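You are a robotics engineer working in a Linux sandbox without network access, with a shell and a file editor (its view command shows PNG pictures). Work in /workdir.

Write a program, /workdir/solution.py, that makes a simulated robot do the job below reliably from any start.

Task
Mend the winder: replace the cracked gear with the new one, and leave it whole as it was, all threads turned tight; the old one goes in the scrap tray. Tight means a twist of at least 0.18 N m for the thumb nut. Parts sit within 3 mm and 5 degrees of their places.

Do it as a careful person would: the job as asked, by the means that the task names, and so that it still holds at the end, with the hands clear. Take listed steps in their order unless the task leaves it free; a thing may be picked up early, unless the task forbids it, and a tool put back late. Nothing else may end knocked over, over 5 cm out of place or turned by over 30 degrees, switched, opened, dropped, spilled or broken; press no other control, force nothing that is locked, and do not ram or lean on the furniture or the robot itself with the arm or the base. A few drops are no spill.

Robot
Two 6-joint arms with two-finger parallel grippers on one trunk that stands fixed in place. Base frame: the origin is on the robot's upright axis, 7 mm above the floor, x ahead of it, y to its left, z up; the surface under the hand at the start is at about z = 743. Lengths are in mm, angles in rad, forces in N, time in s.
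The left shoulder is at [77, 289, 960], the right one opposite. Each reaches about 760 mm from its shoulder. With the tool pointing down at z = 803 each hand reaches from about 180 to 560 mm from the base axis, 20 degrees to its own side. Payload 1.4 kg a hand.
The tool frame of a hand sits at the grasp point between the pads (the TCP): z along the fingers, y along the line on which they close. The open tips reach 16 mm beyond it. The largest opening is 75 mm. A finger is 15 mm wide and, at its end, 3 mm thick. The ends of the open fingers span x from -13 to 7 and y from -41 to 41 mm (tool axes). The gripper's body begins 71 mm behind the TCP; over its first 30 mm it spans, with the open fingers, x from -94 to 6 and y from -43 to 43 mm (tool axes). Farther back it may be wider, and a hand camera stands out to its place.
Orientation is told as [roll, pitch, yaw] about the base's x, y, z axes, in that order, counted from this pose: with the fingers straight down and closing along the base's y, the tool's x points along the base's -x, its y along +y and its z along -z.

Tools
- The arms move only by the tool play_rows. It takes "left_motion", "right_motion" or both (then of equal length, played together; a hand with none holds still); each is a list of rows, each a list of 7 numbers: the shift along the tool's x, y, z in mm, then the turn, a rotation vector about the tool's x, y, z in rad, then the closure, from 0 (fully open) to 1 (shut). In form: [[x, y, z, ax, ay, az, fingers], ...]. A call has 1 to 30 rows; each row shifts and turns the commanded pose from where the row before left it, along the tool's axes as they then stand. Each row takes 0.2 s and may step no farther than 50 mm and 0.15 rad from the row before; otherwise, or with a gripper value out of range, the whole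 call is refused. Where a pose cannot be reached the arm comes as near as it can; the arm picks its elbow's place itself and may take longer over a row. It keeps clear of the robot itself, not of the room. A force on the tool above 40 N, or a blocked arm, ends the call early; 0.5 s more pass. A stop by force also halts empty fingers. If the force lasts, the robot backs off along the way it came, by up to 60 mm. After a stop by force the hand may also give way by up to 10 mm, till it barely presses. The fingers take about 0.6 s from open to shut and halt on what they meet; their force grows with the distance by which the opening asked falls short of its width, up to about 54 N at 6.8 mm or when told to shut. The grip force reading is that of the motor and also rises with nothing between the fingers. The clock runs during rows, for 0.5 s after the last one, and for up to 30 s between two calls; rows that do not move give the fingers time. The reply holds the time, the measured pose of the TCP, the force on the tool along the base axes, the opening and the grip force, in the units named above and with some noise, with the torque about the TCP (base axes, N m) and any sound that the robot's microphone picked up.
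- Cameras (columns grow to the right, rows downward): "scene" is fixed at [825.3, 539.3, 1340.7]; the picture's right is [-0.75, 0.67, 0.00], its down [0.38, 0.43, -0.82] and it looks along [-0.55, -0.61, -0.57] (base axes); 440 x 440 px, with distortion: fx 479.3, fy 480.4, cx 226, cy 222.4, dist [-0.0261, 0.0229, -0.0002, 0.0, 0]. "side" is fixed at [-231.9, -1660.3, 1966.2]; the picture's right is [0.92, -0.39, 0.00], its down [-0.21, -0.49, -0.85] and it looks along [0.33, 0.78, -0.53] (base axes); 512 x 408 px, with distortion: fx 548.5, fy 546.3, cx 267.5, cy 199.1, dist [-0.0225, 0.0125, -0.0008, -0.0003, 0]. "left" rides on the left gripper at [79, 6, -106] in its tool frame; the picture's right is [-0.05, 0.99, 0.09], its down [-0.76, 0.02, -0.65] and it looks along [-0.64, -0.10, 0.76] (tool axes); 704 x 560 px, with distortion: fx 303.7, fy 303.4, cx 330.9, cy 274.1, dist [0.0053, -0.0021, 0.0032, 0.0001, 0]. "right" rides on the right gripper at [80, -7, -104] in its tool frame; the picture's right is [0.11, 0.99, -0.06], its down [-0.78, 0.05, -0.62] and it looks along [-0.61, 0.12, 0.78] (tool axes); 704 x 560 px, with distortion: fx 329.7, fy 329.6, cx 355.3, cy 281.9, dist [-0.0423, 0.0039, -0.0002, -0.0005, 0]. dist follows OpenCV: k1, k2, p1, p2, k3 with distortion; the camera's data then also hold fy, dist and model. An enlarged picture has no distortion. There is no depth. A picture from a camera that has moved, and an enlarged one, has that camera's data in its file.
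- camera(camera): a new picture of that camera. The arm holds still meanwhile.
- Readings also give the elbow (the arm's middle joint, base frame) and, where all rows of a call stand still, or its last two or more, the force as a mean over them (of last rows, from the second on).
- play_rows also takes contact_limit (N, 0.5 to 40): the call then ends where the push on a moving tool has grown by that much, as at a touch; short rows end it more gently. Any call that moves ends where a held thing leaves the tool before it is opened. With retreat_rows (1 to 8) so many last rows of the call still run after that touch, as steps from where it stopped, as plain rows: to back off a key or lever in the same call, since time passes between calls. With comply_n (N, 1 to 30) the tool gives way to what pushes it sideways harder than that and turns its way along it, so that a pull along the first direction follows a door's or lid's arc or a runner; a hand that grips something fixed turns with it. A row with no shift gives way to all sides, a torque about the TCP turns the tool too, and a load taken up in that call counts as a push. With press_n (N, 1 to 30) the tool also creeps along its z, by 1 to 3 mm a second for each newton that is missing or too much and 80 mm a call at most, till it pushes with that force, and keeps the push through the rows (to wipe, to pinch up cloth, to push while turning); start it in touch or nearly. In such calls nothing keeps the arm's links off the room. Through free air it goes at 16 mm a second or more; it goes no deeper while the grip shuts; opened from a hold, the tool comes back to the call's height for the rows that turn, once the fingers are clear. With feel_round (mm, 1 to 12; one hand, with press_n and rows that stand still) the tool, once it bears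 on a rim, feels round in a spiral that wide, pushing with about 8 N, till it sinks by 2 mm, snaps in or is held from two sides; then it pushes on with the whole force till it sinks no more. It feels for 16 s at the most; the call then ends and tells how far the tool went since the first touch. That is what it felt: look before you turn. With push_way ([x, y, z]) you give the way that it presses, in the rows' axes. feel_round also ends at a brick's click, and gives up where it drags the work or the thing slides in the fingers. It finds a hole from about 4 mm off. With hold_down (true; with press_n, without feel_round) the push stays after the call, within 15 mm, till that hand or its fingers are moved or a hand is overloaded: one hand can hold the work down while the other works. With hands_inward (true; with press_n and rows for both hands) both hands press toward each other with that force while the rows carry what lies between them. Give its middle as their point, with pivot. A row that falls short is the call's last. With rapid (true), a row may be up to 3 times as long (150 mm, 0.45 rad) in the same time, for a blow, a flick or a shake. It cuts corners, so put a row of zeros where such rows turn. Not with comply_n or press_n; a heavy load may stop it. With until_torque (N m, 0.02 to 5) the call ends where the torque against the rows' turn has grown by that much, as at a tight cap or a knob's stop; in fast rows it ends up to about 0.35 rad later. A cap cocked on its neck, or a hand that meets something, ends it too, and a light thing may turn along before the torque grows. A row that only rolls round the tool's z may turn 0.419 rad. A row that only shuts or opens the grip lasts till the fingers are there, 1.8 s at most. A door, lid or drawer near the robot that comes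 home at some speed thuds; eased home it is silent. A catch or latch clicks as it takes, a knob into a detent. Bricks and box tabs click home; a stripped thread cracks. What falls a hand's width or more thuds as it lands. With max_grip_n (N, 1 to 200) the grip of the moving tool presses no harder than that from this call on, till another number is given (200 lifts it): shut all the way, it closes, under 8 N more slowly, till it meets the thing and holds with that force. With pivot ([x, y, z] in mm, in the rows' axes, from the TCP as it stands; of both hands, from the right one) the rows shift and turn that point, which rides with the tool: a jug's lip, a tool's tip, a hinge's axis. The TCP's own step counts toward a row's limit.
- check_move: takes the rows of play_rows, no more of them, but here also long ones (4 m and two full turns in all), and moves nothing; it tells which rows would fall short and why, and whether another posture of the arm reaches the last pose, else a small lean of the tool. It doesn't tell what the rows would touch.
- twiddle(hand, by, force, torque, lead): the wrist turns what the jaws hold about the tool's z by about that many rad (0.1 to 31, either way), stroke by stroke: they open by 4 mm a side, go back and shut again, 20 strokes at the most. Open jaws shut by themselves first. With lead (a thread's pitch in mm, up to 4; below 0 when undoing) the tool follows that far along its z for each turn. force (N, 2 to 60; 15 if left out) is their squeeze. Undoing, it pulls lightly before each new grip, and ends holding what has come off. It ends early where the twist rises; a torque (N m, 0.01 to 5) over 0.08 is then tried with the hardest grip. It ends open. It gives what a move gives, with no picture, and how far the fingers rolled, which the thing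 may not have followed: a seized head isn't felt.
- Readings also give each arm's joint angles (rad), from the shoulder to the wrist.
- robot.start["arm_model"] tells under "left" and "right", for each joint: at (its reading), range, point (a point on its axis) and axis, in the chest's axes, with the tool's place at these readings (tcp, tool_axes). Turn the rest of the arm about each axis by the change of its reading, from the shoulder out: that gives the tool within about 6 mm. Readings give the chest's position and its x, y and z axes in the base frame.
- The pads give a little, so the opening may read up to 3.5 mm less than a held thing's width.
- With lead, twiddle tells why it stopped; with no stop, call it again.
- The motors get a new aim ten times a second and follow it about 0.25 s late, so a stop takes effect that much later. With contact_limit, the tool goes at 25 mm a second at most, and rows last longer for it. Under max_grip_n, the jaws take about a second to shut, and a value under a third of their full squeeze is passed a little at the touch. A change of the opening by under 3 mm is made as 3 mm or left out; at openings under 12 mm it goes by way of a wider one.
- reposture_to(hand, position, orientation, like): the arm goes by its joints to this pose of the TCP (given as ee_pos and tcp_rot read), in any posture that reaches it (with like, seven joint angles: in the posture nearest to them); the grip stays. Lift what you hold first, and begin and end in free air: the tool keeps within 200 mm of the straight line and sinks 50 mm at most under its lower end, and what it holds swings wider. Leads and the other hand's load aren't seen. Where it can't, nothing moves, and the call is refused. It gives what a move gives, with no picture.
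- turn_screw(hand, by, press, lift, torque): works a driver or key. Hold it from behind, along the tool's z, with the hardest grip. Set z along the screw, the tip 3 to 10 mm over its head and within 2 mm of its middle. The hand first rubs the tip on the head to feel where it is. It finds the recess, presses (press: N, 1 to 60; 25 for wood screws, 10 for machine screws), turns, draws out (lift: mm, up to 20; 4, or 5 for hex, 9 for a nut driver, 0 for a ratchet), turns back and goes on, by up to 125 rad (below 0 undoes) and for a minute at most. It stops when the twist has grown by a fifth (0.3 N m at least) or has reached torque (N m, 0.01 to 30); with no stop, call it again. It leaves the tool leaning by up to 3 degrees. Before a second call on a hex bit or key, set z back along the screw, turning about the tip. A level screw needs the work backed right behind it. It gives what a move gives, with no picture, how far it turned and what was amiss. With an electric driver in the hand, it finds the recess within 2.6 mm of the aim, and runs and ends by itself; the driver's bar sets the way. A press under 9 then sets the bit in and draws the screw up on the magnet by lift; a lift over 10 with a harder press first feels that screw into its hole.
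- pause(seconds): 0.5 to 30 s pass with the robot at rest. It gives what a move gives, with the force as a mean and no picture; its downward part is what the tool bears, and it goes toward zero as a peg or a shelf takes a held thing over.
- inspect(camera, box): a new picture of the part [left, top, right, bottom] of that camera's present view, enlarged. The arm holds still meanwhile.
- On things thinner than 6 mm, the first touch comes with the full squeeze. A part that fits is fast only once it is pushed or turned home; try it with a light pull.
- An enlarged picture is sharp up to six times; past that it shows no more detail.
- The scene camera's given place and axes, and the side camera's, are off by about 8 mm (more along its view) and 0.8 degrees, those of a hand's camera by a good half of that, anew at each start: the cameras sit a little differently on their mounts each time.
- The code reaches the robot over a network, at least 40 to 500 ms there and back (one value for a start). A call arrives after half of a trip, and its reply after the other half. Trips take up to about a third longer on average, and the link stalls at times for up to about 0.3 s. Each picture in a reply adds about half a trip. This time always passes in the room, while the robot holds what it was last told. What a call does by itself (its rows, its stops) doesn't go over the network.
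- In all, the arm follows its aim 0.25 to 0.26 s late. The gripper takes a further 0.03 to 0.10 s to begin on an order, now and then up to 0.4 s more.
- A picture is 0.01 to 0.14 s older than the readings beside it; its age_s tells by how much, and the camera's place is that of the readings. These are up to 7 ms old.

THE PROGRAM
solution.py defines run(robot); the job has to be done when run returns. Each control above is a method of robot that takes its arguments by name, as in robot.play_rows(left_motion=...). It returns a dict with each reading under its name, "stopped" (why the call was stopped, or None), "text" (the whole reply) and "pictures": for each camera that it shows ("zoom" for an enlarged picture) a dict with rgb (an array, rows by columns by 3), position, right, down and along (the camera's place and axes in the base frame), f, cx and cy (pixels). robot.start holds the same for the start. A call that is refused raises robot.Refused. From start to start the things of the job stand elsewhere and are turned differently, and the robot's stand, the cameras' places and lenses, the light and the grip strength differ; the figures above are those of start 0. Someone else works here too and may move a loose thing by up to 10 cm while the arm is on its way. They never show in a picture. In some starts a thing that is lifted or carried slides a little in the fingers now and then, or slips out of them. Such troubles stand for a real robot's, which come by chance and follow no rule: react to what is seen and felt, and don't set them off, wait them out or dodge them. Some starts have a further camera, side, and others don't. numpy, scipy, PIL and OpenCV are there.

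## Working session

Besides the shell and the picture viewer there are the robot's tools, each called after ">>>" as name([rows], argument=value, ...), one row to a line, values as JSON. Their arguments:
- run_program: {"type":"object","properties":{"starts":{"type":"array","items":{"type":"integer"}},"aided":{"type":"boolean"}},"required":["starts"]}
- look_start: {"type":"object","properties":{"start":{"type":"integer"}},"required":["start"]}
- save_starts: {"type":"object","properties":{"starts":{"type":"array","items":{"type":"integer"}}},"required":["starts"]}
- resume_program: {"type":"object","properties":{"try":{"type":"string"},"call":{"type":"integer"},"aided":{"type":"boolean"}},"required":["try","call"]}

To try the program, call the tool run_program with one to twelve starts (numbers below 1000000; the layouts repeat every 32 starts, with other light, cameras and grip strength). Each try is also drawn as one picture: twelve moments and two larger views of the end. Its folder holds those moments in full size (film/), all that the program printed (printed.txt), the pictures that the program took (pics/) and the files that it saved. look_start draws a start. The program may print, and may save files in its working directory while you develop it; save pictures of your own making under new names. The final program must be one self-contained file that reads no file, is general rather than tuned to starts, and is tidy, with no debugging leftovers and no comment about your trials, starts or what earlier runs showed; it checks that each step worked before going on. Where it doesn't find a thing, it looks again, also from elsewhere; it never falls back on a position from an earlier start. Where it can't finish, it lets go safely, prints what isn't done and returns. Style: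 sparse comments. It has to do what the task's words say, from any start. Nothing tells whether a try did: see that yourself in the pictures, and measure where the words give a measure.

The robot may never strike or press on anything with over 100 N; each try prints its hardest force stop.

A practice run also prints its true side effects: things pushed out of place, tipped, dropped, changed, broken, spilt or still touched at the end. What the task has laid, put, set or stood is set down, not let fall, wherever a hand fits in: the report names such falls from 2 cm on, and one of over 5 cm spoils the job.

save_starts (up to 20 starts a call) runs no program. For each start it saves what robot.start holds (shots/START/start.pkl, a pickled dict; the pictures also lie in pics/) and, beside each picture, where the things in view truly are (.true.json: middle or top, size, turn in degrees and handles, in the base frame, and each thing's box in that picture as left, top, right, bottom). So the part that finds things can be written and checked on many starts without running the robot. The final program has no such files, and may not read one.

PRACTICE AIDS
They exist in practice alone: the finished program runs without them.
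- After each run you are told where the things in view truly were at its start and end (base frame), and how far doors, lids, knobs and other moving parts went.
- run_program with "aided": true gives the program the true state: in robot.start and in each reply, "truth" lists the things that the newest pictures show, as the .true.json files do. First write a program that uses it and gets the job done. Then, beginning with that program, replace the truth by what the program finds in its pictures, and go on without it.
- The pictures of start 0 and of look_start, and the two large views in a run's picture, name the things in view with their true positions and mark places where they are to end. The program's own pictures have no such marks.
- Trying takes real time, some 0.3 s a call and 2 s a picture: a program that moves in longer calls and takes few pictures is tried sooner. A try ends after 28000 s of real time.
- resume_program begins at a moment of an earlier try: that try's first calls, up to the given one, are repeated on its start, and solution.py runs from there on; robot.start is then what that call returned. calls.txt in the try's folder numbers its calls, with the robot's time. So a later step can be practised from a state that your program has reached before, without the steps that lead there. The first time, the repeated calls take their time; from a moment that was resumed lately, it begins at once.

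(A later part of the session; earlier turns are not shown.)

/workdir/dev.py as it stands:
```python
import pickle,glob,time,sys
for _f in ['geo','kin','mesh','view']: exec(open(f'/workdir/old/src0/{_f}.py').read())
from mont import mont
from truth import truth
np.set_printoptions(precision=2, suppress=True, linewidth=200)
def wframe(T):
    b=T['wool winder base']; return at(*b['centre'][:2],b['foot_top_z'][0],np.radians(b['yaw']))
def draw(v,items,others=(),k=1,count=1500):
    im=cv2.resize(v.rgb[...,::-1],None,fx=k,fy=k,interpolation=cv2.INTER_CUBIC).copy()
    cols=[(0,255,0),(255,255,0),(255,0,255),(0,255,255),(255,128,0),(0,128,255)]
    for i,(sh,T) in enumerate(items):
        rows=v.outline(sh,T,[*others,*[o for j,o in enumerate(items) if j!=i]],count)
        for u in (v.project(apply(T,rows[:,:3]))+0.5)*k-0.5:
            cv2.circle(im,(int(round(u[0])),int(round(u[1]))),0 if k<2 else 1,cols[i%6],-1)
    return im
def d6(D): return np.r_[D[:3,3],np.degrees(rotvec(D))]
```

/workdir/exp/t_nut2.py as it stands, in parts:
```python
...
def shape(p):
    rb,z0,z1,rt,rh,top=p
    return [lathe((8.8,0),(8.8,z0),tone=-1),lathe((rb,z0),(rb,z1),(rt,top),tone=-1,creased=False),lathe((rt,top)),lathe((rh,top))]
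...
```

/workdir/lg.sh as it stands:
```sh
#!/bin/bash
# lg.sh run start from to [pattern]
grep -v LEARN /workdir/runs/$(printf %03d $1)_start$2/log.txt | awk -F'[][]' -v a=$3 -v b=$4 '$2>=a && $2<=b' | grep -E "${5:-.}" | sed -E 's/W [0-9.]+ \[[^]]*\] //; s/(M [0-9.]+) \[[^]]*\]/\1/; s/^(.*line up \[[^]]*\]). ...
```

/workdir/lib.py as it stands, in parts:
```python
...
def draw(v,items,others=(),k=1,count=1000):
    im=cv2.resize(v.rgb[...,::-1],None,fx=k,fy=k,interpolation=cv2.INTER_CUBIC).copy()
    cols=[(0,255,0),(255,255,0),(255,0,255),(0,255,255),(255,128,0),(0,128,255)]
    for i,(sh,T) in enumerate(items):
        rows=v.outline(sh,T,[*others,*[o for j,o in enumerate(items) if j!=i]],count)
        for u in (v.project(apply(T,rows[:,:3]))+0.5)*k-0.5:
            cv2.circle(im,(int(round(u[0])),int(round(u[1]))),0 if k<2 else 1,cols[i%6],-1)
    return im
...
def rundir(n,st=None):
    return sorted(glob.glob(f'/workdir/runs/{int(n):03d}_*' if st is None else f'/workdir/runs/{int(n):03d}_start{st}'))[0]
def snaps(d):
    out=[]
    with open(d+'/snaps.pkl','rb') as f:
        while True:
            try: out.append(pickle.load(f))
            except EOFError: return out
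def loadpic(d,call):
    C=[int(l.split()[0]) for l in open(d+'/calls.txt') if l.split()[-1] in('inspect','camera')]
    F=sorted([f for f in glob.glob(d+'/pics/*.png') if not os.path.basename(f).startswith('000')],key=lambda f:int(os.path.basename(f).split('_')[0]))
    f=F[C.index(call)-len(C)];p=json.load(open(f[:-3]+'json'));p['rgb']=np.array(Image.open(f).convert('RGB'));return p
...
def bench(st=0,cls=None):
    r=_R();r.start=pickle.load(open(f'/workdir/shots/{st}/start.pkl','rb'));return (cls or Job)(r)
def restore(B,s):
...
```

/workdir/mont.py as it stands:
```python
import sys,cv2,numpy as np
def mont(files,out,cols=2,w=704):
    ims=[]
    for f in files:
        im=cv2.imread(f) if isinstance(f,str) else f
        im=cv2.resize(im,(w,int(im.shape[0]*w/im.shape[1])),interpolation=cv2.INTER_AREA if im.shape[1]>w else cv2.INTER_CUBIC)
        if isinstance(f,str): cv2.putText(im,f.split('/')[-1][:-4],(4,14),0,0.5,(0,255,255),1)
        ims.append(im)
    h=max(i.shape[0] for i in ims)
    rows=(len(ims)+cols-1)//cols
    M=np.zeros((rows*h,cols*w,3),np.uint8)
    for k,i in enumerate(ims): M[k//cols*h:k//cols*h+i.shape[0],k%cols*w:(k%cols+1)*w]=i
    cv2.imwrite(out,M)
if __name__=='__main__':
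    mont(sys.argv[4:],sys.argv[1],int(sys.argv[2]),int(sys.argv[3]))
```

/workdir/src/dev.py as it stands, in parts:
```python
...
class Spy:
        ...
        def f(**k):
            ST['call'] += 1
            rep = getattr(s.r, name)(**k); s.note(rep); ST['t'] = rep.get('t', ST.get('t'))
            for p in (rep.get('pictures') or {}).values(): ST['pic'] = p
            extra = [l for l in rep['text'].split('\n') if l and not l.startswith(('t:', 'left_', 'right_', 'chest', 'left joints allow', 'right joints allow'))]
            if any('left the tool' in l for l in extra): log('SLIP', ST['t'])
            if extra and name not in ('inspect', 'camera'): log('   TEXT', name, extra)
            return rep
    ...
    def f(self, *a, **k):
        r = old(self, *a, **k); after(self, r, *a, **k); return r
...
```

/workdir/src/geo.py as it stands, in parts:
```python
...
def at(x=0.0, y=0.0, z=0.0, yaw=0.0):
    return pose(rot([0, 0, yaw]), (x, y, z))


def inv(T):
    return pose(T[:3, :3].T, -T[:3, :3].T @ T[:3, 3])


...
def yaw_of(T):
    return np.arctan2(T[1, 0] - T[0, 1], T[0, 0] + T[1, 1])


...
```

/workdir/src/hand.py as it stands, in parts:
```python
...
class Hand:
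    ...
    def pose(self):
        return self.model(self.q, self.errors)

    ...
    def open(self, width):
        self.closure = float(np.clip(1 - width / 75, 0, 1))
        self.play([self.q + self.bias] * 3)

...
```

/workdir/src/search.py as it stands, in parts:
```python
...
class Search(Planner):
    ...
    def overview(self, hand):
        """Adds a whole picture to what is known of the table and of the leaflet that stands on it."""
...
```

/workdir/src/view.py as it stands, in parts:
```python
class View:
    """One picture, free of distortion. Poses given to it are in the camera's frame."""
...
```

```bash
cd /workdir && cat src/sight.py src/view.py; cat lib.py
```

```text
SURE, GOOD, FAIR = 0.62, 0.45, 0.35
TABLE_HEIGHT = 743.0


class Sight:
    """What is known of the things on the bench, kept up to date from the hands' cameras."""

    def __init__(self, robot):
        self.robot = robot
        self.hands = [Hand(robot, side) for side in ("left", "right")]
        self.base = Thing("winder", base_shape(), at())
        self.wheel = Thing("large gear", wheel_shape(), at(WHEEL_X, 0, 20))
        self.old, self.new = (Part(name, gear_shape(), at(GEAR_X, 0, 20), np.pi, 32, 0.2, [(0, 0, 13, 21)], (0, 0, 5, 46), 1.0)
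                              for name in ("cracked gear", "new gear"))
        self.new.seated = False
        self.bridge = Part("bridge", bridge_shape(), at(0, 0, 33), 2 * np.pi, 20, 1.9,
                           [(x, 0, 1, 38) for x in sorted(range(-90, 91, 30), key=abs)], steady=1.0)
        self.nut = Part("thumb nut", nut_shape(), at(STUD_X, 0, 41), 0, 8.7, 0.15, [(0, 0, 6.5, 27)], (0, 0, 14, 27))
        self.crank = Part("crank", crank_shape(), at(WHEEL_X, 0, 42), 2 * np.pi, 11, 0.8,
                          [(0, 0, 2.5, 30), (0, -34, 21, 16)], (0, -34, 28, 16))
        self.cone = Part("cone", cone_shape(), at(GEAR_X, 0, 42), np.pi, 11, 1.0,
                         [(0, 0, 45, 39), (0, 0, 70, 37)], (0, 0, 50, 39))
        self.tray = Thing("scrap tray", tray_shape(), period=np.pi)
        self.leaflet = Thing("leaflet", leaflet_shape())
        self.parts = [self.old, self.new, self.bridge, self.nut, self.crank, self.cone]
        self.things = [self.base, self.wheel, *self.parts, self.tray, self.leaflet]
        self.ignored = []

    @property
    def table(self):
        return TABLE_HEIGHT if self.base.pose is None else self.base.pose[2, 3]

    def known(self, *but):
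        return [t for t in self.things if t.pose is not None and t not in (*but, *self.ignored)]

    def holder(self, thing):
        return next((hand for hand in self.hands if hand.held is thing), None)

    def stands(self, thing):
        return not (thing.seated or thing.askew or self.holder(thing)) and thing.pose[2, 3] < self.table + 10

    def scrapped(self):
        return not self.holder(self.old) and np.all(np.abs(apply(inv(self.tray.pose), self.old.middle)) < (55, 40, 32))

    @contextmanager
    def without(self, *things):
        before, self.ignored = self.ignored, [*self.ignored, *things]
        try:
            yield
        finally:
            self.ignored = before

    def move_winder(self, T):
        for thing in self.things[::-1]:
            if thing.seated:
                seat = thing.seat if thing.pose is None else inv(self.base.pose) @ thing.pose
                thing.pose = None if T is None else T @ seat

    def hiders(self, hand, *but):
        eye = inv(hand.camera)
        return [(finger_shape(float(hand.reading("width"))), inv(hand.mount)),
                *[(t.shape, eye @ t.pose) for t in self.known(*but) if not t.lost]]

    def in_sight(self, hand, thing):
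        T = inv(hand.camera) @ thing.pose
        seen, whole = (len(hand.lens.outline(thing.shape, T, hiders, 3000, border))
                       for hiders, border in ((self.hiders(hand, thing), 5), ((), -9999)))
        return np.linalg.norm(T[:3, 3]) < 450 and seen > 0.7 * whole

    def check_mount(self, hand):
        """Finds where the camera truly sits, from how it sees the fingers."""
        hand.open(38)
        view = hand.picture(apply(hand.pose, (-10, 0, 0)), 45)
        shape, told = finger_shape(float(hand.reading("width"))), inv(hand.told_mount)
        guesses = []
        for z in (-12, -6, 0, 6, 12):
            T = at(z=z) @ told
            guesses.append(Guess(shape, view.slide([(shape, T)], 90)[1] @ T, [5, 5, 7, 0.004, 0.004, 0.004], told))
            refine(view, guesses[-1:], np.eye(3))
        best = max(guesses, key=lambda g: g.score)
        if best.score < GOOD:
            raise Trouble(f"the {hand.side} camera doesn't show the fingers")
        hand.mount = inv(best.pose)

    def match_winder(self, hand, view, point, doubt):
        """The best fit of the winder near where it is expected: score, shift, its spread, and the parts' fits."""
        eye = inv(hand.camera)
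        pivot = apply(eye, point)
        parts = [t for t in self.known() if t.seated]
        hiders = self.hiders(hand, self.leaflet, *parts)
        reach = int(np.clip((5 + 3 * doubt[:3].max()) * view.f / pivot[2], 12, 240))
        twist = min(doubt[3:].max(), 0.05)
        best = None
        for turn in (0, twist, -twist, 2 * twist, -2 * twist):
            start = nudge(np.eye(4), np.r_[0, 0, 0, turn * unit(pivot)], pivot)
            start = view.slide([(t.shape, start @ eye @ t.pose) for t in parts], reach, hiders, 3 + reach // 100)[1] @ start
            guesses = {t: Guess(t.shape, start @ eye @ t.pose, self.seat_slack(t)) for t in parts}
            shift, spread = refine(view, list(guesses.values()), eye[:3, :3], hiders, 2 * doubt + ([3] * 3 + [0.01] * 3),
                                   pivot, (16, 12, 6, 3) if reach > 60 else (10, 6, 3))
            score = sum(g.score * g.count for g in guesses.values()) / (sum(g.count for g in guesses.values()) + 30)
            if best is None or score > best[0]:
                best = score, shift @ start, spread, guesses
            if score > GOOD + 0.08:
                break
        return best

    def seat_slack(self, thing):
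        if thing is self.base:
            return [1e-5] * 6
        return [0.3, 0.3, 4 if thing is self.nut else 0.1, 0.002, 0.002, 0.003 if thing is self.bridge else 0.03]

    def sight_winder(self, hand, view, point):
        score, shift, spread, guesses = self.match_winder(hand, view, point, hand.doubt(point))
        if score < (FAIR if any(t.lost and t.askew for t in self.parts) else GOOD):
            return False
        camera = hand.camera @ inv(shift)
        hand.calibrate(camera @ inv(hand.mount), point, np.hypot(spread, [0.15] * 3 + [0.002] * 3))
        for thing, guess in guesses.items():
            if guess.score > GOOD and guess.count > 60 and thing not in (self.base, self.bridge, self.nut):
                turn = yaw_of(inv(thing.pose) @ camera @ guess.pose)
                thing.pose = thing.pose @ at(yaw=wrap(turn, np.pi / 20) if thing is self.wheel else turn)
        return True

    def scan(self, hand, view, shape, poses, reach, scale=3, hiders=(), keep=4):
        """Slides the shape about each pose, level and by up to reach mm. Returns the poses that match best."""
        camera, found = hand.camera, []
        eye, middle = inv(camera), np.mean([s.low + s.high for s in shape if s.drawn], 0) / 2
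        for T in poses:
            p = apply(eye @ T, middle)
            pixels = int(min(reach * view.f / max(p[2], 50), 300))
            if p[2] > 50 and np.all(np.abs(view.project(p) - view.size / 2) < view.size / 2 + pixels):
                score, shift = view.slide([(shape, eye @ T)], pixels, hiders, scale)
                was, ray = camera[:3, :3] @ p, camera[:3, :3] @ apply(shift, p)
                found.append((score, pose(p=ray * was[2] / min(ray[2], -1) - was) @ T))
        best = []
        for _, T in sorted(found, key=lambda f: -f[0]):
            if len(best) < keep and all(np.linalg.norm(gap(T, B) / ([reach / 2] * 3 + [0.2] * 3)) > 1 for B in best):
                best.append(T)
        return best

    def match(self, hand, view, thing, starts, reach, unseen=1.0):
        """The best fit of one thing within reach, in mm, of any of the given poses: score and pose."""
        eye = inv(hand.camera)
        hiders = self.hiders(hand, self.leaflet, thing)
        view = view.warmth() if thing is self.tray else view
        firm = thing is hand.held and len(starts) == 1
        loose = not firm and (thing.askew or thing is hand.held)
        if firm:
            across = hand.pose[:3, 1] * [1, 1, 0]
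            axes, about = rot([0, 0, np.arctan2(-across[0], across[1])]), apply(inv(hand.grip), (0, 0, 10))
            slack = [3, 0.7, 2, 0.1 if thing.askew else 0.02, 0.06, 0.02 if thing is self.bridge else 0.1]
        elif loose:
            axes, about, slack = np.eye(3), thing.centre, [reach] * 3 + [0.25] * 3
        else:
            axes, about, slack = np.eye(3), (0, 0, 0), [*[0.4 if thing.seated else reach] * 2, 2, 0.01, 0.01, 0.2]
        scale, keep = (5, 16) if loose and len(starts) > 1 else (3, 4)
        reaches = (24, 16, 10, 6, 3) if scale > 3 or thing is self.tray else (12, 6, 3)
        guesses = [Guess(thing.shape, eye @ T, slack, eye @ starts[0] if firm else None, about)
                   for T in [starts[0], *self.scan(hand, view, thing.shape, starts, reach, scale, hiders * (len(starts) < 99), keep)]]
        for guess in guesses:
            refine(view, [guess], eye[:3, :3] @ axes, hiders, reaches=reaches)
        scores = [np.sqrt(g.score * g.weakest(unseen)) * g.count / (g.count + 10) for g in guesses]
        if thing.askew and thing is not hand.held:
            scores = [s * self.credible(hand, thing, g.pose) for s, g in zip(scores, guesses)]
        return max(scores), hand.camera @ guesses[np.argmax(scores)].pose

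    def credible(self, hand, thing, T):
        """Rules out a fit that lies in the table or the winder's plate, or that shows the bridge's top edge on."""
        x, y, z = apply(inv(self.base.pose) @ hand.camera @ T, thing.points).T
        sunk = np.max(18 * ((np.abs(x) < 110) & (np.abs(y) < 58)) - z)
        return sunk < 9 and (thing is not self.bridge or unit(inv(T)[:3, 3])[2] > 0.3)

    def look(self, hand, thing, point=None, radius=None, reach=8):
        """Takes a close picture and updates the hand and the thing from it. Tells whether the thing was seen."""
        point = thing.middle if point is None else point
        near = np.all(np.abs(apply(inv(self.base.pose), point)[:2]) < (125, 70))
        view = hand.picture(point, radius or max(thing.radius + reach + 2, 70 if near else 40))
        if thing is self.base:
            return self.sight_winder(hand, view, point)
        if near and not (self.sight_winder(hand, view, point) or self.sight_winder(hand, hand.picture(), point)):
            raise Mishap("the winder isn't where it was", self.base)
        if thing is hand.held:
            thing.pose = hand.pose @ hand.grip
        score, T = self.match(hand, view, thing, [thing.pose], reach)
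        seen = score > (GOOD if thing.large else FAIR)
        if seen and not thing.seated:
            thing.pose = T
            if thing is hand.held:
                hand.grip = inv(hand.pose) @ T
        elif seen and thing is self.nut:
            thing.pose = thing.pose @ at(z=gap(T, thing.pose)[2])
        return seen


class View:
    """One picture, free of distortion. Poses given to it are in the camera's frame."""

    def __init__(self, pic):
        rgb = np.ascontiguousarray(pic["rgb"], dtype=np.uint8)
        self.f, self.c = float(pic["f"]), np.array([pic["cx"], pic["cy"]], float)
        if pic.get("dist") is not None:
            K = np.array([[self.f, 0, self.c[0]], [0, pic["fy"], self.c[1]], [0, 0, 1]])
            plain = K.copy()
            plain[1, 1] = self.f
            maps = cv2.initUndistortRectifyMap(K, np.array(pic["dist"], float), None, plain, rgb.shape[1::-1], cv2.CV_32F)
            rgb = cv2.remap(rgb, *maps, cv2.INTER_LINEAR, borderMode=cv2.BORDER_REPLICATE)
        self.size = np.array(rgb.shape[1::-1])
        self.smooth = cv2.GaussianBlur(rgb.astype(np.float32), (0, 0), 0.9)
        axes = np.array([pic["right"], pic["down"], pic["along"]], float).T
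        self.pose = pose(rot(rotvec(axes)), pic["position"])
        self.maps, self.free = {}, np.ones(rgb.shape[:2], np.float32)

    def warmth(self):
        """The same view with wood bright and all that is grey or white dark, whatever the shading."""
        twin, (red, _, blue) = copy(self), np.moveaxis(self.smooth, 2, 0)
        twin.smooth, twin.maps = np.dstack([80 + 300 * (red - blue) / (red + blue + 20)] * 3), {}
        return twin

    def project(self, P):
        return self.f * P[..., :2] / np.maximum(P[..., 2:], 1.0) + self.c

    def colours(self, uv):
        uv = np.asarray(uv, np.float32)
        return cv2.remap(self.smooth, uv[..., 0], uv[..., 1], cv2.INTER_LINEAR, borderMode=cv2.BORDER_REPLICATE)

    def blank(self, items):
        """Leaves what these shapes cover out of all searches."""
        free = np.ones_like(self.free)
        for P in [apply(T, solid.edges[:, 0]) for shape, T in items for solid in shape if len(solid.faces)]:
            if P[:, 2].min() > 10:
                cv2.fillConvexPoly(free, cv2.convexHull(self.project(P).astype(np.int32)), 0)
        self.maps, self.free = {}, self.free * cv2.erode(free, np.ones((9, 9)))

    def outline(self, shape, T, others=(), count=500, border=3):
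        """Points on the visible edges of a shape: place, direction, outward side and contrast's sign."""
        eye = inv(T)[:3, 3]
        drawn = [s for s in shape if s.drawn]
        E = np.concatenate([s.edges for s in drawn])
        facing = np.einsum("ijk,ik->ij", E[:, 2:], eye - E[:, 0]) > 0
        rim = facing[:, 0] != facing[:, 1]
        tone = np.concatenate([np.full(len(s.edges), s.tone) for s in drawn]) * rim
        sharp = np.concatenate([s.sharp for s in drawn])
        ends = apply(T, E[:, :2])
        index = np.flatnonzero((rim | sharp & facing.any(1)) & (ends[..., 2].min(1) > 15))
        if not len(index):
            return np.zeros((0, 12))
        uv = self.project(ends[index])
        length = np.minimum(np.linalg.norm(uv[:, 1] - uv[:, 0], axis=1), 4000)
        total = np.cumsum(length)
        s = np.arange(1.0, total[-1], max(2.0, total[-1] / (12 * count)))
        k = np.searchsorted(total, s)
        part, k = 1 - (total[k] - s) / length[k], index[k]
        P = E[k, 0] + part[:, None] * (E[k, 1] - E[k, 0])
        rows = np.c_[P, unit(E[k, 1] - E[k, 0]), unit(E[k, 2] + E[k, 3]), tone[k], k, part]
        uv = self.project(apply(T, P))
        rows = rows[np.all((uv > border) & (uv < self.size - 1 - border), 1)]
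        rows = rows[np.unique(np.linspace(0, len(rows) - 1, min(len(rows), 2 * count)).astype(int))]
        for solids, S in [*others, (shape, T)]:
            D = inv(S) @ T
            origin, Q = apply(D, eye), apply(D, rows[:, :3])
            seen = np.ones(len(rows), bool)
            for solid in solids:
                seen[seen] = ~solid.hides(origin, Q[seen])
            rows = rows[seen]
        return rows

    def normals(self, rows, T):
        P = apply(T, rows[:, :3])
        uv = self.project(P)
        t = unit(self.project(P + 0.1 * rows[:, 3:6] @ T[:3, :3].T) - uv)
        n = np.c_[-t[:, 1], t[:, 0]]
        out = self.project(P + 0.1 * rows[:, 6:9] @ T[:3, :3].T) - uv
        return uv, n * np.where(np.sum(n * out, 1) < 0, -1, 1)[:, None]

    def crossings(self, uv, n, tone, reach):
        """The strongest picture edges along each normal: offsets in pixels and weights."""
        s = np.arange(-reach - 2, reach + 3)
        t = np.c_[n[:, 1], -n[:, 0]]
        lines = [self.colours((uv + d * t)[:, None] + s[None, :, None] * n[:, None]) for d in (-2, 0, 2)]
        line = sum(lines) / 3
        slope = (line[:, 2:] - line[:, :-2]) / 2
        g = np.linalg.norm(slope, axis=2)
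        askew = np.linalg.norm(lines[2] - lines[0], axis=2)[:, 2:-2] / 4
        a, b, c = g[:, :-2], g[:, 1:-1], g[:, 2:]
        peak = (b >= a) & (b > c) & (b > 1.8 * askew)
        offset = s[2:-2] + 0.5 * (a - c) / np.minimum(a - 2 * b + c, -1e-6) * peak
        faint = 1.5 + 0.02 * line[:, 2:-2].mean(2)
        weight = peak * b ** 2 / (b ** 2 + faint ** 2) * (b > 0.5 * faint)
        weight *= np.where(tone[:, None] * slope[:, 1:-1].sum(2) > 0, 0.2, 1)
        best = np.argsort(-weight, 1)[:, :5]
        return np.take_along_axis(offset, best, 1), np.take_along_axis(weight, best, 1)

    def edge_maps(self, scale):
        """Nearness to picture edges, for twelve directions, at a coarser scale."""
        if scale not in self.maps:
            small = cv2.resize(self.smooth, None, fx=1 / scale, fy=1 / scale, interpolation=cv2.INTER_AREA)
            gx, gy = cv2.Scharr(small, -1, 1, 0) / 32, cv2.Scharr(small, -1, 0, 1) / 32
            xx, yy, xy = (gx * gx).sum(2), (gy * gy).sum(2), (gx * gy).sum(2)
            angle, g = 0.5 * np.arctan2(2 * xy, xx - yy), np.hypot(xx - yy, 2 * xy)
            strength = g / (g + (2.5 + 0.03 * small.mean(2)) ** 2 + 0.5 * cv2.dilate(g, np.ones((3, 3))))
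            strength *= cv2.resize(self.free, g.shape[::-1])
            maps = []
            for k in range(12):
                m = cv2.GaussianBlur(1.5 * strength * np.cos(angle - k * np.pi / 12) ** 12, (0, 0), 0.8)
                maps.append((m - 0.7 * cv2.blur(m, (11, 11))).astype(np.float32))
            self.maps[scale] = np.array(maps)
        return self.maps[scale]

    def slide(self, items, reach, hiders=(), scale=3, count=120):
        """Best match of shapes shifted together by up to reach pixels: its score and the shift in space."""
        found = []
        for shape, T in items:
            rows = self.outline(shape, T, [*hiders, *[o for o in items if o[0] is not shape]], count, -reach // 2)
            found.append(np.column_stack([*self.normals(rows, T), apply(T, rows[:, :3])]))
        found = np.concatenate(found)
        if len(found) < 12:
            return 0.0, np.eye(4)
        maps = self.edge_maps(scale)
        bins = np.round(np.arctan2(found[:, 3], found[:, 2]) * 12 / np.pi).astype(int) % 12
        r = int(np.ceil(reach / scale))
        votes = np.zeros((2 * r + 1, 2 * r + 1), np.float32)
        for k, (u, v) in zip(bins, np.round((found[:, :2] + 0.5) / scale - 0.5).astype(int) - r):
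            patch = maps[k, max(v, 0):max(v + 2 * r + 1, 0), max(u, 0):max(u + 2 * r + 1, 0)]
            votes[max(-v, 0):, max(-u, 0):][:patch.shape[0], :patch.shape[1]] += patch
        votes *= 1 - 0.15 * np.add.outer(*[np.linspace(-1, 1, 2 * r + 1) ** 2] * 2)
        v, u = np.unravel_index(votes.argmax(), votes.shape)
        a = found[:, 4:].mean(0)
        b = np.r_[(self.project(a) + scale * np.array([u - r, v - r]) - self.c) / self.f, 1]
        return float(votes.max() / (len(found) + 20)), pose(p=b * a[2] - a)


class Guess:
    """A shape's pose in the camera's frame, to be refined. Slack is its spread about the prior."""

    def __init__(self, shape, T, slack, prior=None, about=(0, 0, 0)):
        self.shape, self.pose, self.slack = shape, T, np.array(slack, float)
        self.prior = T if prior is None else prior
        self.about = pose(p=about)
        self.score, self.count, self.sides = 0.0, 0, np.zeros((2, 8))

    def rate(self, hits, uv, normal):
        outward = normal * np.sign(np.sum(normal * (uv - uv.mean(0)), 1, keepdims=True))
        facing = np.maximum(outward @ circle(1, n=8).T, 0) ** 2
        self.score, self.sides = float(hits.mean()), np.array([hits @ facing, facing.sum(0)])

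    def weakest(self, unseen):
        """The score of the side that fits worst; a side out of sight counts as given."""
        return float(np.min((self.sides[0] + 3 * unseen * self.score) / (self.sides[1] + 3)))

    def offset(self):
        return gap(self.pose @ self.about, self.prior @ self.about)


def refine(view, guesses, axes, hiders=(), sway=(1e-5,) * 6, pivot=np.zeros(3), reaches=(12, 6, 3), count=200):
    """Fits the guesses to the picture's edges. Slacks count along the given axes; sway is the slack of
    them all together, about the pivot. Returns how they moved together, and how surely."""
    n = 6 * len(guesses)
    turn = np.kron(np.eye(2), axes)
    stiff = block_diag(*[turn @ np.diag(1 / np.square(s)) @ turn.T for s in [*[g.slack for g in guesses], sway]])
    scene = np.eye(4)
    for reach in reaches:
        found = []
        for i, g in enumerate(guesses):
            rows = view.outline(g.shape, g.pose, [*hiders, *[(o.shape, o.pose) for o in guesses if o is not g]], count)
            g.score, g.count, g.sides = 0.0, len(rows), np.zeros((2, 8))
            if len(rows) > 3:
                uv, normal = view.normals(rows, g.pose)
                found.append((i, g, rows, uv, normal, *view.crossings(uv, normal, rows[:, 9], reach)))
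        for width in np.geomspace(reach / 2, reach / 4, 5):
            H = stiff.copy()
            b = -stiff @ np.concatenate([g.offset() for g in guesses] + [gap(scene @ pose(p=pivot), pose(p=pivot))])
            for i, g, rows, uv, normal, offset, weight in found:
                Q = apply(g.pose, rows[:, :3])
                r = offset - np.sum((view.project(Q) - uv) * normal, 1)[:, None]
                w = weight ** 2 * np.exp(-0.5 * (r / width) ** 2)
                w /= (w.sum(1, keepdims=True) + 0.2) * (3 * width) ** 2
                d = view.f / Q[:, 2:] * np.c_[normal, -np.sum(normal * Q[:, :2], 1) / Q[:, 2]]
                J = np.c_[d, np.cross(Q - (g.pose @ g.about)[:3, 3], d), d, np.cross(Q - pivot, d)]
                k = np.r_[6 * i:6 * i + 6, n:n + 6]
                H[np.ix_(k, k)] += J.T @ (J * w.sum(1)[:, None])
                b[k] += J.T @ (w * r).sum(1)
                g.rate((weight * np.exp(-0.5 * (r / 1.3) ** 2)).max(1), uv, normal)
            step = np.linalg.solve(H, b)
            shift = nudge(np.eye(4), step[n:], pivot)
            scene = shift @ scene
            for g, own in zip(guesses, step[:n].reshape(-1, 6)):
                g.pose, g.prior = shift @ nudge(g.pose, own, (g.pose @ g.about)[:3, 3]), shift @ g.prior
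    return scene, np.sqrt(np.diag(turn.T @ np.linalg.inv(H)[n:, n:] @ turn))
import pickle,glob,time,sys,os
for _f in ['geo','kin','mesh','view','shapes','hand','things','sight','plan','search','job']:
    if os.path.exists(f'/workdir/src/{_f}.py'): exec(compile(open(f'/workdir/src/{_f}.py').read(),f'/workdir/src/{_f}.py','exec'))
from mont import mont
View.rgb=property(lambda s:s.__dict__.get('_rgb',s.smooth.clip(0,255).astype(np.uint8)),lambda s,v:s.__dict__.update(_rgb=v))
log=rel_str=lambda *a:None
DEG=np.array([1,1,1,57.3,57.3,57.3])
from truth import truth
np.set_printoptions(precision=2, suppress=True, linewidth=200)
def wframe(T):
    b=T['wool winder base']; return at(*b['centre'][:2],b['foot_top_z'][0],np.radians(b['yaw']))
def draw(v,items,others=(),k=1,count=1000):
    im=cv2.resize(v.rgb[...,::-1],None,fx=k,fy=k,interpolation=cv2.INTER_CUBIC).copy()
    cols=[(0,255,0),(255,255,0),(255,0,255),(0,255,255),(255,128,0),(0,128,255)]
    for i,(sh,T) in enumerate(items):
        rows=v.outline(sh,T,[*others,*[o for j,o in enumerate(items) if j!=i]],count)
        for u in (v.project(apply(T,rows[:,:3]))+0.5)*k-0.5:
            cv2.circle(im,(int(round(u[0])),int(round(u[1]))),0 if k<2 else 1,cols[i%6],-1)
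    return im
def d6(D): return np.r_[D[:3,3],np.degrees(rotvec(D))]
import json
from PIL import Image
def rundir(n,st=None):
    return sorted(glob.glob(f'/workdir/runs/{int(n):03d}_*' if st is None else f'/workdir/runs/{int(n):03d}_start{st}'))[0]
def snaps(d):
    out=[]
    with open(d+'/snaps.pkl','rb') as f:
        while True:
            try: out.append(pickle.load(f))
            except EOFError: return out
def loadpic(d,call):
    C=[int(l.split()[0]) for l in open(d+'/calls.txt') if l.split()[-1] in('inspect','camera')]
    F=sorted([f for f in glob.glob(d+'/pics/*.png') if not os.path.basename(f).startswith('000')],key=lambda f:int(os.path.basename(f).split('_')[0]))
    f=F[C.index(call)-len(C)];p=json.load(open(f[:-3]+'json'));p['rgb']=np.array(Image.open(f).convert('RGB'));return p
class _R: pass
def bench(st=0,cls=None):
    r=_R();r.start=pickle.load(open(f'/workdir/shots/{st}/start.pkl','rb'));return (cls or Job)(r)
def restore(B,s):
    h=B.hands[s['side']=='right']
    for o in B.hands: o.held=None
    h.mount,h.q,h.errors,h.cov,h.grip=s['mount'],s['q'],s['errors'].copy(),s['cov'].copy(),s['grip'];h.reply={h.side+'_width':s['width']}
    for t in B.things:
        t.pose=s['poses'].get(t.name);t.seated=t.name in s['seated']
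        t.lost,t.askew,t.fallen=s.get('flags',{}).get(t.name,(False,)*3)
        if t.name==s['held']: h.held=t
    return h
def overlay(d,s,B,k=1):
    v=View(loadpic(d,s['call']));eye=inv(s['camera'])
    items=[(t.shape,eye@s['poses'][t.name]) for t in B.things if t.name in s['poses'] and any(x.drawn for x in t.shape)]+[(finger_shape(s['width']),inv(s['mount']))]
    im=draw(v,items,k=k,count=250);cv2.putText(im,f"{s['call']} {s['tag']}",(5,20),0,.7,(0,255,255),2);return im
def from_ck(n,st,last=True):
    "bench restored from a run's last checkpoint and last snaps"
    d=rundir(n,st);B=bench(st%32);f=max(glob.glob(d+'/ck_*.pkl'),key=lambda f:int(f.split('_')[-1][:-4]));c=pickle.load(open(f,'rb'))
    B.__dict__.update(c['extra'])
    for h,x,ch in zip(B.hands,c['hands'],c['chains']): h.__dict__.update(x);h.held=None;h.chain.__dict__.update(ch)
    for s in snaps(d):
        if last is True or s['call']<=last: restore(B,s)
    return B
def plan_map(B,extra=()):
    im=np.dstack([B.top*100+B.bare*100]*3).astype(np.uint8)
    for t in B.known():
        for u in Terrain.cells(apply(t.pose,t.points)): im[u[1],u[0]]=(0,0,255)
    for P in extra:
        for u in Terrain.cells(P): im[u[1],u[0]]=(0,255,0)
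    for h in B.hands: cv2.circle(im,tuple(int(x) for x in Terrain.cells(h.chain.foot)),5,(255,0,0),-1)
    return np.ascontiguousarray(im[100:800,0:450].transpose(1,0,2)[::-1,::-1])
```

```bash
cd /workdir && cp -r src old/src35 && cat truth.py && cat src/dev.py && ls runs | tail -30 && ls runs/036_start20 | head -30
```

```text
import json,glob,numpy as np
def truth(s):
    T={}
    for f in glob.glob(f'/workdir/shots/{s}/pics/*.true.json'):
        for t in json.load(open(f))['things']:
            if 'centre' in t: T[t['name']]=t
    return T


import pickle, time, os
np.set_printoptions(precision=2, suppress=True, linewidth=200)
DEG = np.array([1, 1, 1, 57.3, 57.3, 57.3])
LOG = open('log.txt', 'w')
ST = dict(call=0, truth={}, t0=time.time())
def log(*a): print(' '.join(' '.join(map(str, (f"[{ST['call']}]", *a))).split()).replace('[ ', '['), file=LOG, flush=True)
def d6(D): return np.r_[D[:3, 3], np.degrees(rotvec(D))]
NAMES = {'winder': 'wool winder base', 'bridge': 'gear bridge', 'cone': 'winding cone'}
class Spy:
    def __init__(s, r):
        s.r = r; s.start = r.start; s.Refused = r.Refused; s.note(r.start)
    def note(s, rep):
        for t in rep.get('truth') or []:
            if 'centre' in t: ST['truth'][t['name']] = dict(t, call=ST['call'])
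    def __getattr__(s, name):
        def f(**k):
            ST['call'] += 1
            rep = getattr(s.r, name)(**k); s.note(rep); ST['t'] = rep.get('t', ST.get('t'))
            for p in (rep.get('pictures') or {}).values(): ST['pic'] = p
            extra = [l for l in rep['text'].split('\n') if l and not l.startswith(('t:', 'left_', 'right_', 'chest', 'left joints allow', 'right joints allow'))]
            if any('left the tool' in l for l in extra): log('SLIP', ST['t'])
            if extra and name not in ('inspect', 'camera'): log('   TEXT', name, extra)
            return rep
        return f
def true_pose(name):
    t = ST['truth'][NAMES.get(name, name)]
    return at(*t['centre'][:2], t['foot_top_z'][0], np.radians(t['yaw']))
def rel_str(job, thing, old=False):
    P = inv(job.base.pose) @ thing.pose
    s = f"{P[:3, 3].round(1)} y{np.degrees(yaw_of(P)):.1f} t{np.degrees(tilt_of(P)):.1f}"
    t = ST['truth'].get(NAMES.get(thing.name, thing.name))
    if t and (old or t['call'] == ST['call']) and 'wool winder base' in ST['truth']:
        Q = inv(true_pose('winder')) @ true_pose(thing.name) @ at(y=-97 * (thing.name == 'leaflet')) if thing is not job.base else true_pose('winder')
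        s += f" TRUE {Q[:3, 3].round().astype(int)} y{np.degrees(yaw_of(Q)):.0f} t{t['tilt']}"
    return s
def pstr(T): return f"{T[:3, 3].round(1)} yaw {np.degrees(yaw_of(T)):.1f} tilt {np.degrees(tilt_of(T)):.1f}"
def snap(job, hand, tag=''):
    with open('snaps.pkl', 'ab') as f:
        pickle.dump(dict(call=ST['call'], tag=tag, side=hand.side, camera=hand.camera, mount=hand.mount, width=float(hand.reading('width')),
                         q=hand.q, errors=hand.errors, cov=hand.cov, held=hand.held and hand.held.name, grip=hand.grip,
                         poses={t.name: t.pose for t in job.known()}, seated=[t.name for t in job.known() if t.seated],
                         flags={t.name: (t.lost, t.askew, t.fallen) for t in job.things}, truth={k: v for k, v in ST['truth'].items()}), f)
def wrap_method(cls, name, after):
    old = getattr(cls, name)
    def f(self, *a, **k):
        r = old(self, *a, **k); after(self, r, *a, **k); return r
    setattr(cls, name, f)
def _look(self, r, hand, thing, *a, **k):
    snap(self, hand, thing.name)
    log('LOOK', hand.side, thing.name, r, ST.pop('w', ''), ST.pop('m', ''), rel_str(self, thing))
wrap_method(Sight, 'look', _look)
def _mw(self, r, hand, view, point, doubt):
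    c = hand.camera
    ST['w'] = f"W {r[0]:.2f} {(gap(c @ inv(r[1]) @ inv(c) @ pose(p=point), pose(p=point)) * DEG).round(1)}"
wrap_method(Sight, 'match_winder', _mw)
def _m(self, r, hand, view, thing, starts, *a, **k): ST['m'] = f"M {r[0]:.2f} {(gap(r[1], starts[0]) * DEG).round(1)}"
wrap_method(Sight, 'match', _m)
def _r(self, r, hand, thing, place): snap(self, hand, 'rec ' + thing.name); log('REC', thing.name, r, apply(inv(self.base.pose), place).round(), ST.pop('m', '')[:6], round(time.time() - ST['t0']))
wrap_method(Search, 'recognise', _r)
def checkpoint(job, tag):
    st = dict(call=ST['call'], truth=ST['truth'], extra={k: v for k, v in job.__dict__.items() if isinstance(v, (np.ndarray, float, int))},
              hands=[{k: (v.name if k == 'held' and v else v) for k, v in h.__dict__.items() if k not in ('robot', 'reply', 'chain', 'lens')} for h in job.hands],
              chains=[h.chain.__dict__ for h in job.hands], lens=[dict(f=h.lens.f, cx=h.lens.c[0], cy=h.lens.c[1], right=[1, 0, 0], down=[0, 1, 0], along=[0, 0, 1], position=[0, 0, 0]) for h in job.hands],
              things={t.name: (t.pose, t.seated, t.lost, t.askew, t.fallen) for t in job.things})
    pickle.dump(st, open(f"ck_{ST['call']}.pkl", 'wb')); log('CHECKPOINT', tag, round(time.time() - ST['t0']), ST.get('t'))
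def resume(robot):
    import base64, zlib
    st = pickle.loads(zlib.decompress(base64.b64decode(STATE))); ST['call'], ST['truth'] = st['call'], st['truth']
    def init(self, robot, side):
        i = side == 'right'; self.__dict__.update(st['hands'][i]); self.robot, self.reply = robot, robot.start
        self.chain = Chain.__new__(Chain); self.chain.__dict__.update(st['chains'][i]); self.lens = View(dict(st['lens'][i], rgb=np.zeros((560, 704, 3))))
    Hand.__init__ = init
    job = Job(Spy(robot)); job.__dict__.update(st['extra'])
    rep = job.robot.pause(seconds=0.5)
    for t in job.things:
        t.pose, t.seated, t.lost, t.askew, t.fallen = (*st['things'][t.name], False, False)[:5]
        for h in job.hands:
            h.reply = rep
            if h.held == t.name: h.held = t
    return job
032_start261
032_start264
032_start265
032_start268
032_start270
032_start271
033_start16
033_start17
033_start18
033_start19
033_start20
033_start21
034_start16
034_start19
034_start20
034_start51
034_start52
034_start53
036_start116
036_start19
036_start20
036_start206
036_start234
036_start48
036_start49
036_start50
036_start52
036_start83
036_start84
036_start85
calls.txt
ck_106.pkl
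ck_131.pkl
ck_161.pkl
ck_276.pkl
ck_351.pkl
ck_52.pkl
film
film.png
log.txt
pics
printed.txt
snaps.pkl
solution.py
```

```bash
cd /workdir && cat exp/full.py; ls exp; ls *.py; cat exp/mc20.py | head -60
```

```text
import traceback
def run(robot):
    job = resume(robot) if 'STATE' in globals() else Job(Spy(robot))
    try:
        for k, (name, *step) in enumerate(job.steps()):
            if k < getattr(job, 'done', 0): continue
            job.persist(*step); job.done = k + 1; checkpoint(job, name)
        log('ALL DONE')
    except Exception: log('FAILED', traceback.format_exc()[-500:])
body.py
common.py
drop.py
drop2.py
e1.py
e10.py
e11.py
e12.py
e13.py
e14.py
e15.py
e16.py
e2.py
e3.py
e4.py
e5.py
e6.py
e7.py
e8.py
e9.py
fit_arm.py
fit_fingers.py
fit_parts.py
full.py
mc.py
mc1.py
mc20.py
ortho.py
short.py
t_bias.py
t_find.py
t_hunt.py
t_nut.py
t_nut2.py
t_plan.py
t_sight.py
t_slide.py
t_sq.py
t_table.py
ba.py
ck.py
dev.py
fm.py
lib.py
mont.py
pm.py
show.py
solution.py
sub.py
tl.py
truth.py
import sys
a=sys.argv;sys.argv=a[:1]
exec(open('/workdir/exp/mc.py').read())
SC=[]
for st in (20,52,84,116):
    F=sorted(glob.glob(rundir(36,st)+'/ck_*.pkl'),key=lambda f:int(f.split('_')[-1][:-4]));SC.append(F[0])
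def scene(seed):
    rng=np.random.default_rng(seed)
    c=pickle.load(open(SC[seed%4],'rb'));B=bench(20)
    W=c['things']['winder'][0];D=nudge(np.eye(4),np.r_[rng.normal(0,(10,20))*(seed>3),0,0,0,rng.normal(0,0.03)*(seed>3)],W[:3,3])
    for t in B.things:
        T=c['things'][t.name][0];t.pose=None if T is None else D@T
    B.new.pose=B.base.pose@at(231,61)
    for h,x in zip(B.hands,c['hands']): h.errors=x['errors']
    B.top,B.bare=warp(c['extra']['top'],D),warp(c['extra']['bare'],D)
    x,y,_=np.moveaxis(apply(inv(B.base.pose),Terrain.points(B.table)),2,0)
    if 'r' in a[1]: B.bare|=(x>140)&(x<330)&(y<90)&B.top&(Terrain([B.new],0,12).grid==0)
    if 's' in a[1]: B.bare|=B.top&(Terrain(B.known(B.leaflet),0,14).grid>0)
    return B,rng,20
for seed in range(int(a[2]),int(a[3])): simulate(seed,float(a[4]))
```

```bash
cd /workdir && head -60 runs/036_start20/calls.txt | awk '{printf "%s:%s ", $1, $NF}'; echo; ./lg.sh 36 20 0 60 LOOK | cut -c1-170 | head -20; cat > /tmp/t.py <<'E'
from lib import *
d=rundir(36,20)
S=snaps(d)
print(S[3]['truth'].keys())
print([v for k,v in S[5]['truth'].items() if 'leaf' in k])
E
./py /tmp/t.py
```

```text
1:play_rows 2:inspect 3:play_rows 4:play_rows 5:inspect 6:play_rows 7:camera 8:inspect 9:inspect 10:camera 11:inspect 12:play_rows 13:play_rows 14:play_rows 15:play_rows 16:play_rows 17:play_rows 18:play_rows 19:inspect 20:camera 21:play_rows 22:inspect 23:play_rows 24:inspect 25:play_rows 26:inspect 27:play_rows 28:inspect 29:inspect 30:play_rows 31:inspect 32:inspect 33:play_rows 34:inspect 35:inspect 36:inspect 37:play_rows 38:play_rows 39:play_rows 40:play_rows 41:play_rows 42:play_rows 43:play_rows 44:inspect 45:camera 46:play_rows 47:inspect 48:camera 49:play_rows 50:play_rows 51:inspect 52:camera 53:play_rows 54:play_rows 55:play_rows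 56:play_rows 57:inspect 58:play_rows 59:play_rows 60:inspect 
[8] LOOK left winder True [0. 0. 0.] y0.0 t0.0 TRUE [429 123 757] y-35 t0
[9] LOOK left winder True [0. 0. 0.] y0.0 t0.0 TRUE [429 123 757] y-35 t0
[11] LOOK right winder False M 0.13 [0. 0. 0.] y0.0 t0.0 TRUE [429 123 757] y-35 t0
[19] LOOK left winder True [0. 0. 0.] y0.0 t0.0 TRUE [429 123 757] y-35 t0
[44] LOOK right winder True [0. 0. 0.] y0.0 t0.0 TRUE [429 123 757] y-35 t0
[47] LOOK right winder True M 0.53 [0. 0. 0.] y0.0 t0.0 TRUE [429 123 757] y-35 t0
[51] LOOK left winder True M 0.10 [0. 0. 0.] y0.0 t0.0 TRUE [429 123 757] y-35 t0
[57] LOOK left scrap tray True M 0.79 [-288. 35.3 0.9] y-177.4 t0.4 TRUE [-287 35 0] y2 t0
[60] LOOK left new gear True M 0.69 [230.9 63. 7.8] y-12.7 t0.6 TRUE [231 61 0] y-13 t0
dict_keys(['wool winder base', 'large gear', 'new gear', 'gear bridge', 'crank', 'winding cone', 'thumb nut', 'cracked gear', 'scrap tray', 'leaflet', 'bobbin', 'empty bobbin', 'thread tension dial', 'fabric swatch', 'bobbin tray'])
[{'name': 'leaflet', 'centre': [609.0, 300.0, 890.0], 'size': [420.0, 193.0, 265.0], 'yaw': -34.0, 'tilt': 0, 'foot_top_z': [757.0, 1022.0], 'call': 25}]
```

```bash
cd /workdir && cat > exp/t_leaf.py <<'E'
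from lib import *
def views(n,st):
    d=rundir(n,st);S=snaps(d)
    end=min(int(f.split('_')[-1][:-4]) for f in glob.glob(d+'/ck_*.pkl'))
    C=[int(l.split()[0]) for l in open(d+'/calls.txt') if l.split()[-1]=='camera']
    out=[]
    for c in C:
        s=[s for s in S if s['call']==c-1 and s['tag']=='winder']
        if s and c<=end: out.append((c,s[0]))
    return d,S,out
def tp(T,name): t=T[name];return at(*t['centre'][:2],t['foot_top_z'][0],np.radians(t['yaw']))
def run(n,st,show=False):
    d,S,V=views(n,st);B=bench(st%32 if st%32<22 else 0);ims=[]
    T=S[-1]['truth']
    tr=[s['truth'] for s in S if 'leaflet' in s['truth']][0]
    L=inv(tp(tr,'wool winder base'))@tp(tr,'leaflet')@at(y=-97)
    for c,s in V:
        keep=B.leaflet.pose;h=restore(B,s);B.leaflet.pose=keep
        v=View(loadpic(d,c));h.picture=lambda *a,v=v:v
        B.map_table=lambda:None
        k=len(B.sheets);B.overview(h)
        if show:
            print(c,[(round(sc,2),(inv(B.base.pose)@A)[:3,3].round(),round(np.degrees(yaw_of(inv(B.base.pose)@A)),1)) for sc,A in B.sheets[k:]])
            eye=inv(h.camera);ims.append(draw(v,[(B.leaflet.shape[:1],eye@B.base.pose@L)]+([(B.leaflet.shape[:1],eye@B.leaflet.pose)] if B.leaflet.pose is not None else [])))
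    E=None if B.leaflet.pose is None else inv(L)@inv(B.base.pose)@B.leaflet.pose
    print(n,st,len(V),'true',L[:2,3].round(),'err',E is not None and (E[:2,3].round(),round(np.degrees(yaw_of(E)),1)),flush=True)
    if show: mont('/tmp/m.png',3,560,ims)
if __name__=='__main__':
    for a in sys.argv[1:]:
        if a!='show': run(*map(int,a.split(':')),'show' in sys.argv)
E
cat mont.py | head -20; ./py exp/t_leaf.py 36:20 show 2>&1 | head -20
```

```text
import sys,cv2,numpy as np
def mont(files,out,cols=2,w=704):
    ims=[]
    for f in files:
        im=cv2.imread(f) if isinstance(f,str) else f
        im=cv2.resize(im,(w,int(im.shape[0]*w/im.shape[1])),interpolation=cv2.INTER_AREA if im.shape[1]>w else cv2.INTER_CUBIC)
        if isinstance(f,str): cv2.putText(im,f.split('/')[-1][:-4],(4,14),0,0.5,(0,255,255),1)
        ims.append(im)
    h=max(i.shape[0] for i in ims)
    rows=(len(ims)+cols-1)//cols
    M=np.zeros((rows*h,cols*w,3),np.uint8)
    for k,i in enumerate(ims): M[k//cols*h:k//cols*h+i.shape[0],k%cols*w:(k%cols+1)*w]=i
    cv2.imwrite(out,M)
if __name__=='__main__':
    mont(sys.argv[4:],sys.argv[1],int(sys.argv[2]),int(sys.argv[3]))
10 [(np.float64(0.49), array([ 80., 264.,  -0.]), np.float64(4.6)), (np.float64(0.08), array([ 37., 225.,   0.]), np.float64(13.1)), (np.float64(0.13), array([ 96., 156.,   0.]), np.float64(1.6))]
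20 [(np.float64(0.09), array([ 23., 197.,   0.]), np.float64(18.3)), (np.float64(0.15), array([119., 150.,  -0.]), np.float64(-11.5)), (np.float64(0.08), array([ 14., 226.,  -0.]), np.float64(28.4))]
45 [(np.float64(0.52), array([-121.,  154.,   -0.]), np.float64(2.0)), (np.float64(0.52), array([-121.,  154.,    0.]), np.float64(2.0)), (np.float64(0.43), array([-77., 155.,   0.]), np.float64(2.0))]
48 [(np.float64(0.27), array([ 67., 143.,   0.]), np.float64(12.1)), (np.float64(0.07), array([ 77., 125.,  -0.]), np.float64(1.8)), (np.float64(0.1), array([ 94., 393.,  -1.]), np.float64(-0.1))]
52 [(np.float64(0.07), array([-112.,  149.,   -1.]), np.float64(3.4)), (np.float64(0.08), array([-138.,  112.,   -1.]), np.float64(5.9)), (np.float64(0.59), array([ 63., 157.,  -1.]), np.float64(2.0))]
36 20 5 true [ 48. 151.] err (array([15.,  6.]), np.float64(1.0))
Traceback (most recent call last):
  File "/workdir/exp/t_leaf.py", line 30, in <module>
    if a!='show': run(*map(int,a.split(':')),'show' in sys.argv)
                  ~~~^^^^^^^^^^^^^^^^^^^^^^^^^^^^^^^^^^^^^^^^^^^
  File "/workdir/exp/t_leaf.py", line 27, in run
    if show: mont('/tmp/m.png',3,560,ims)
             ~~~~^^^^^^^^^^^^^^^^^^^^^^^^
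  File "/workdir/mont.py", line 6, in mont
    im=cv2.resize(im,(w,int(im.shape[0]*w/im.shape[1])),interpolation=cv2.INTER_AREA if im.shape[1]>w else cv2.INTER_CUBIC)
                            ^^^^^^^^
AttributeError: 'NoneType' object has no attribute 'shape'
```

```bash
cd /workdir && sed -i "s#mont('/tmp/m.png',3,560,ims)#mont(ims,'/tmp/m.png',3,560)#" exp/t_leaf.py && ./py exp/t_leaf.py 36:20 show 2>&1 | tail -1
```

```text
36 20 5 true [ 48. 151.] err (array([15.,  6.]), np.float64(1.0))
```

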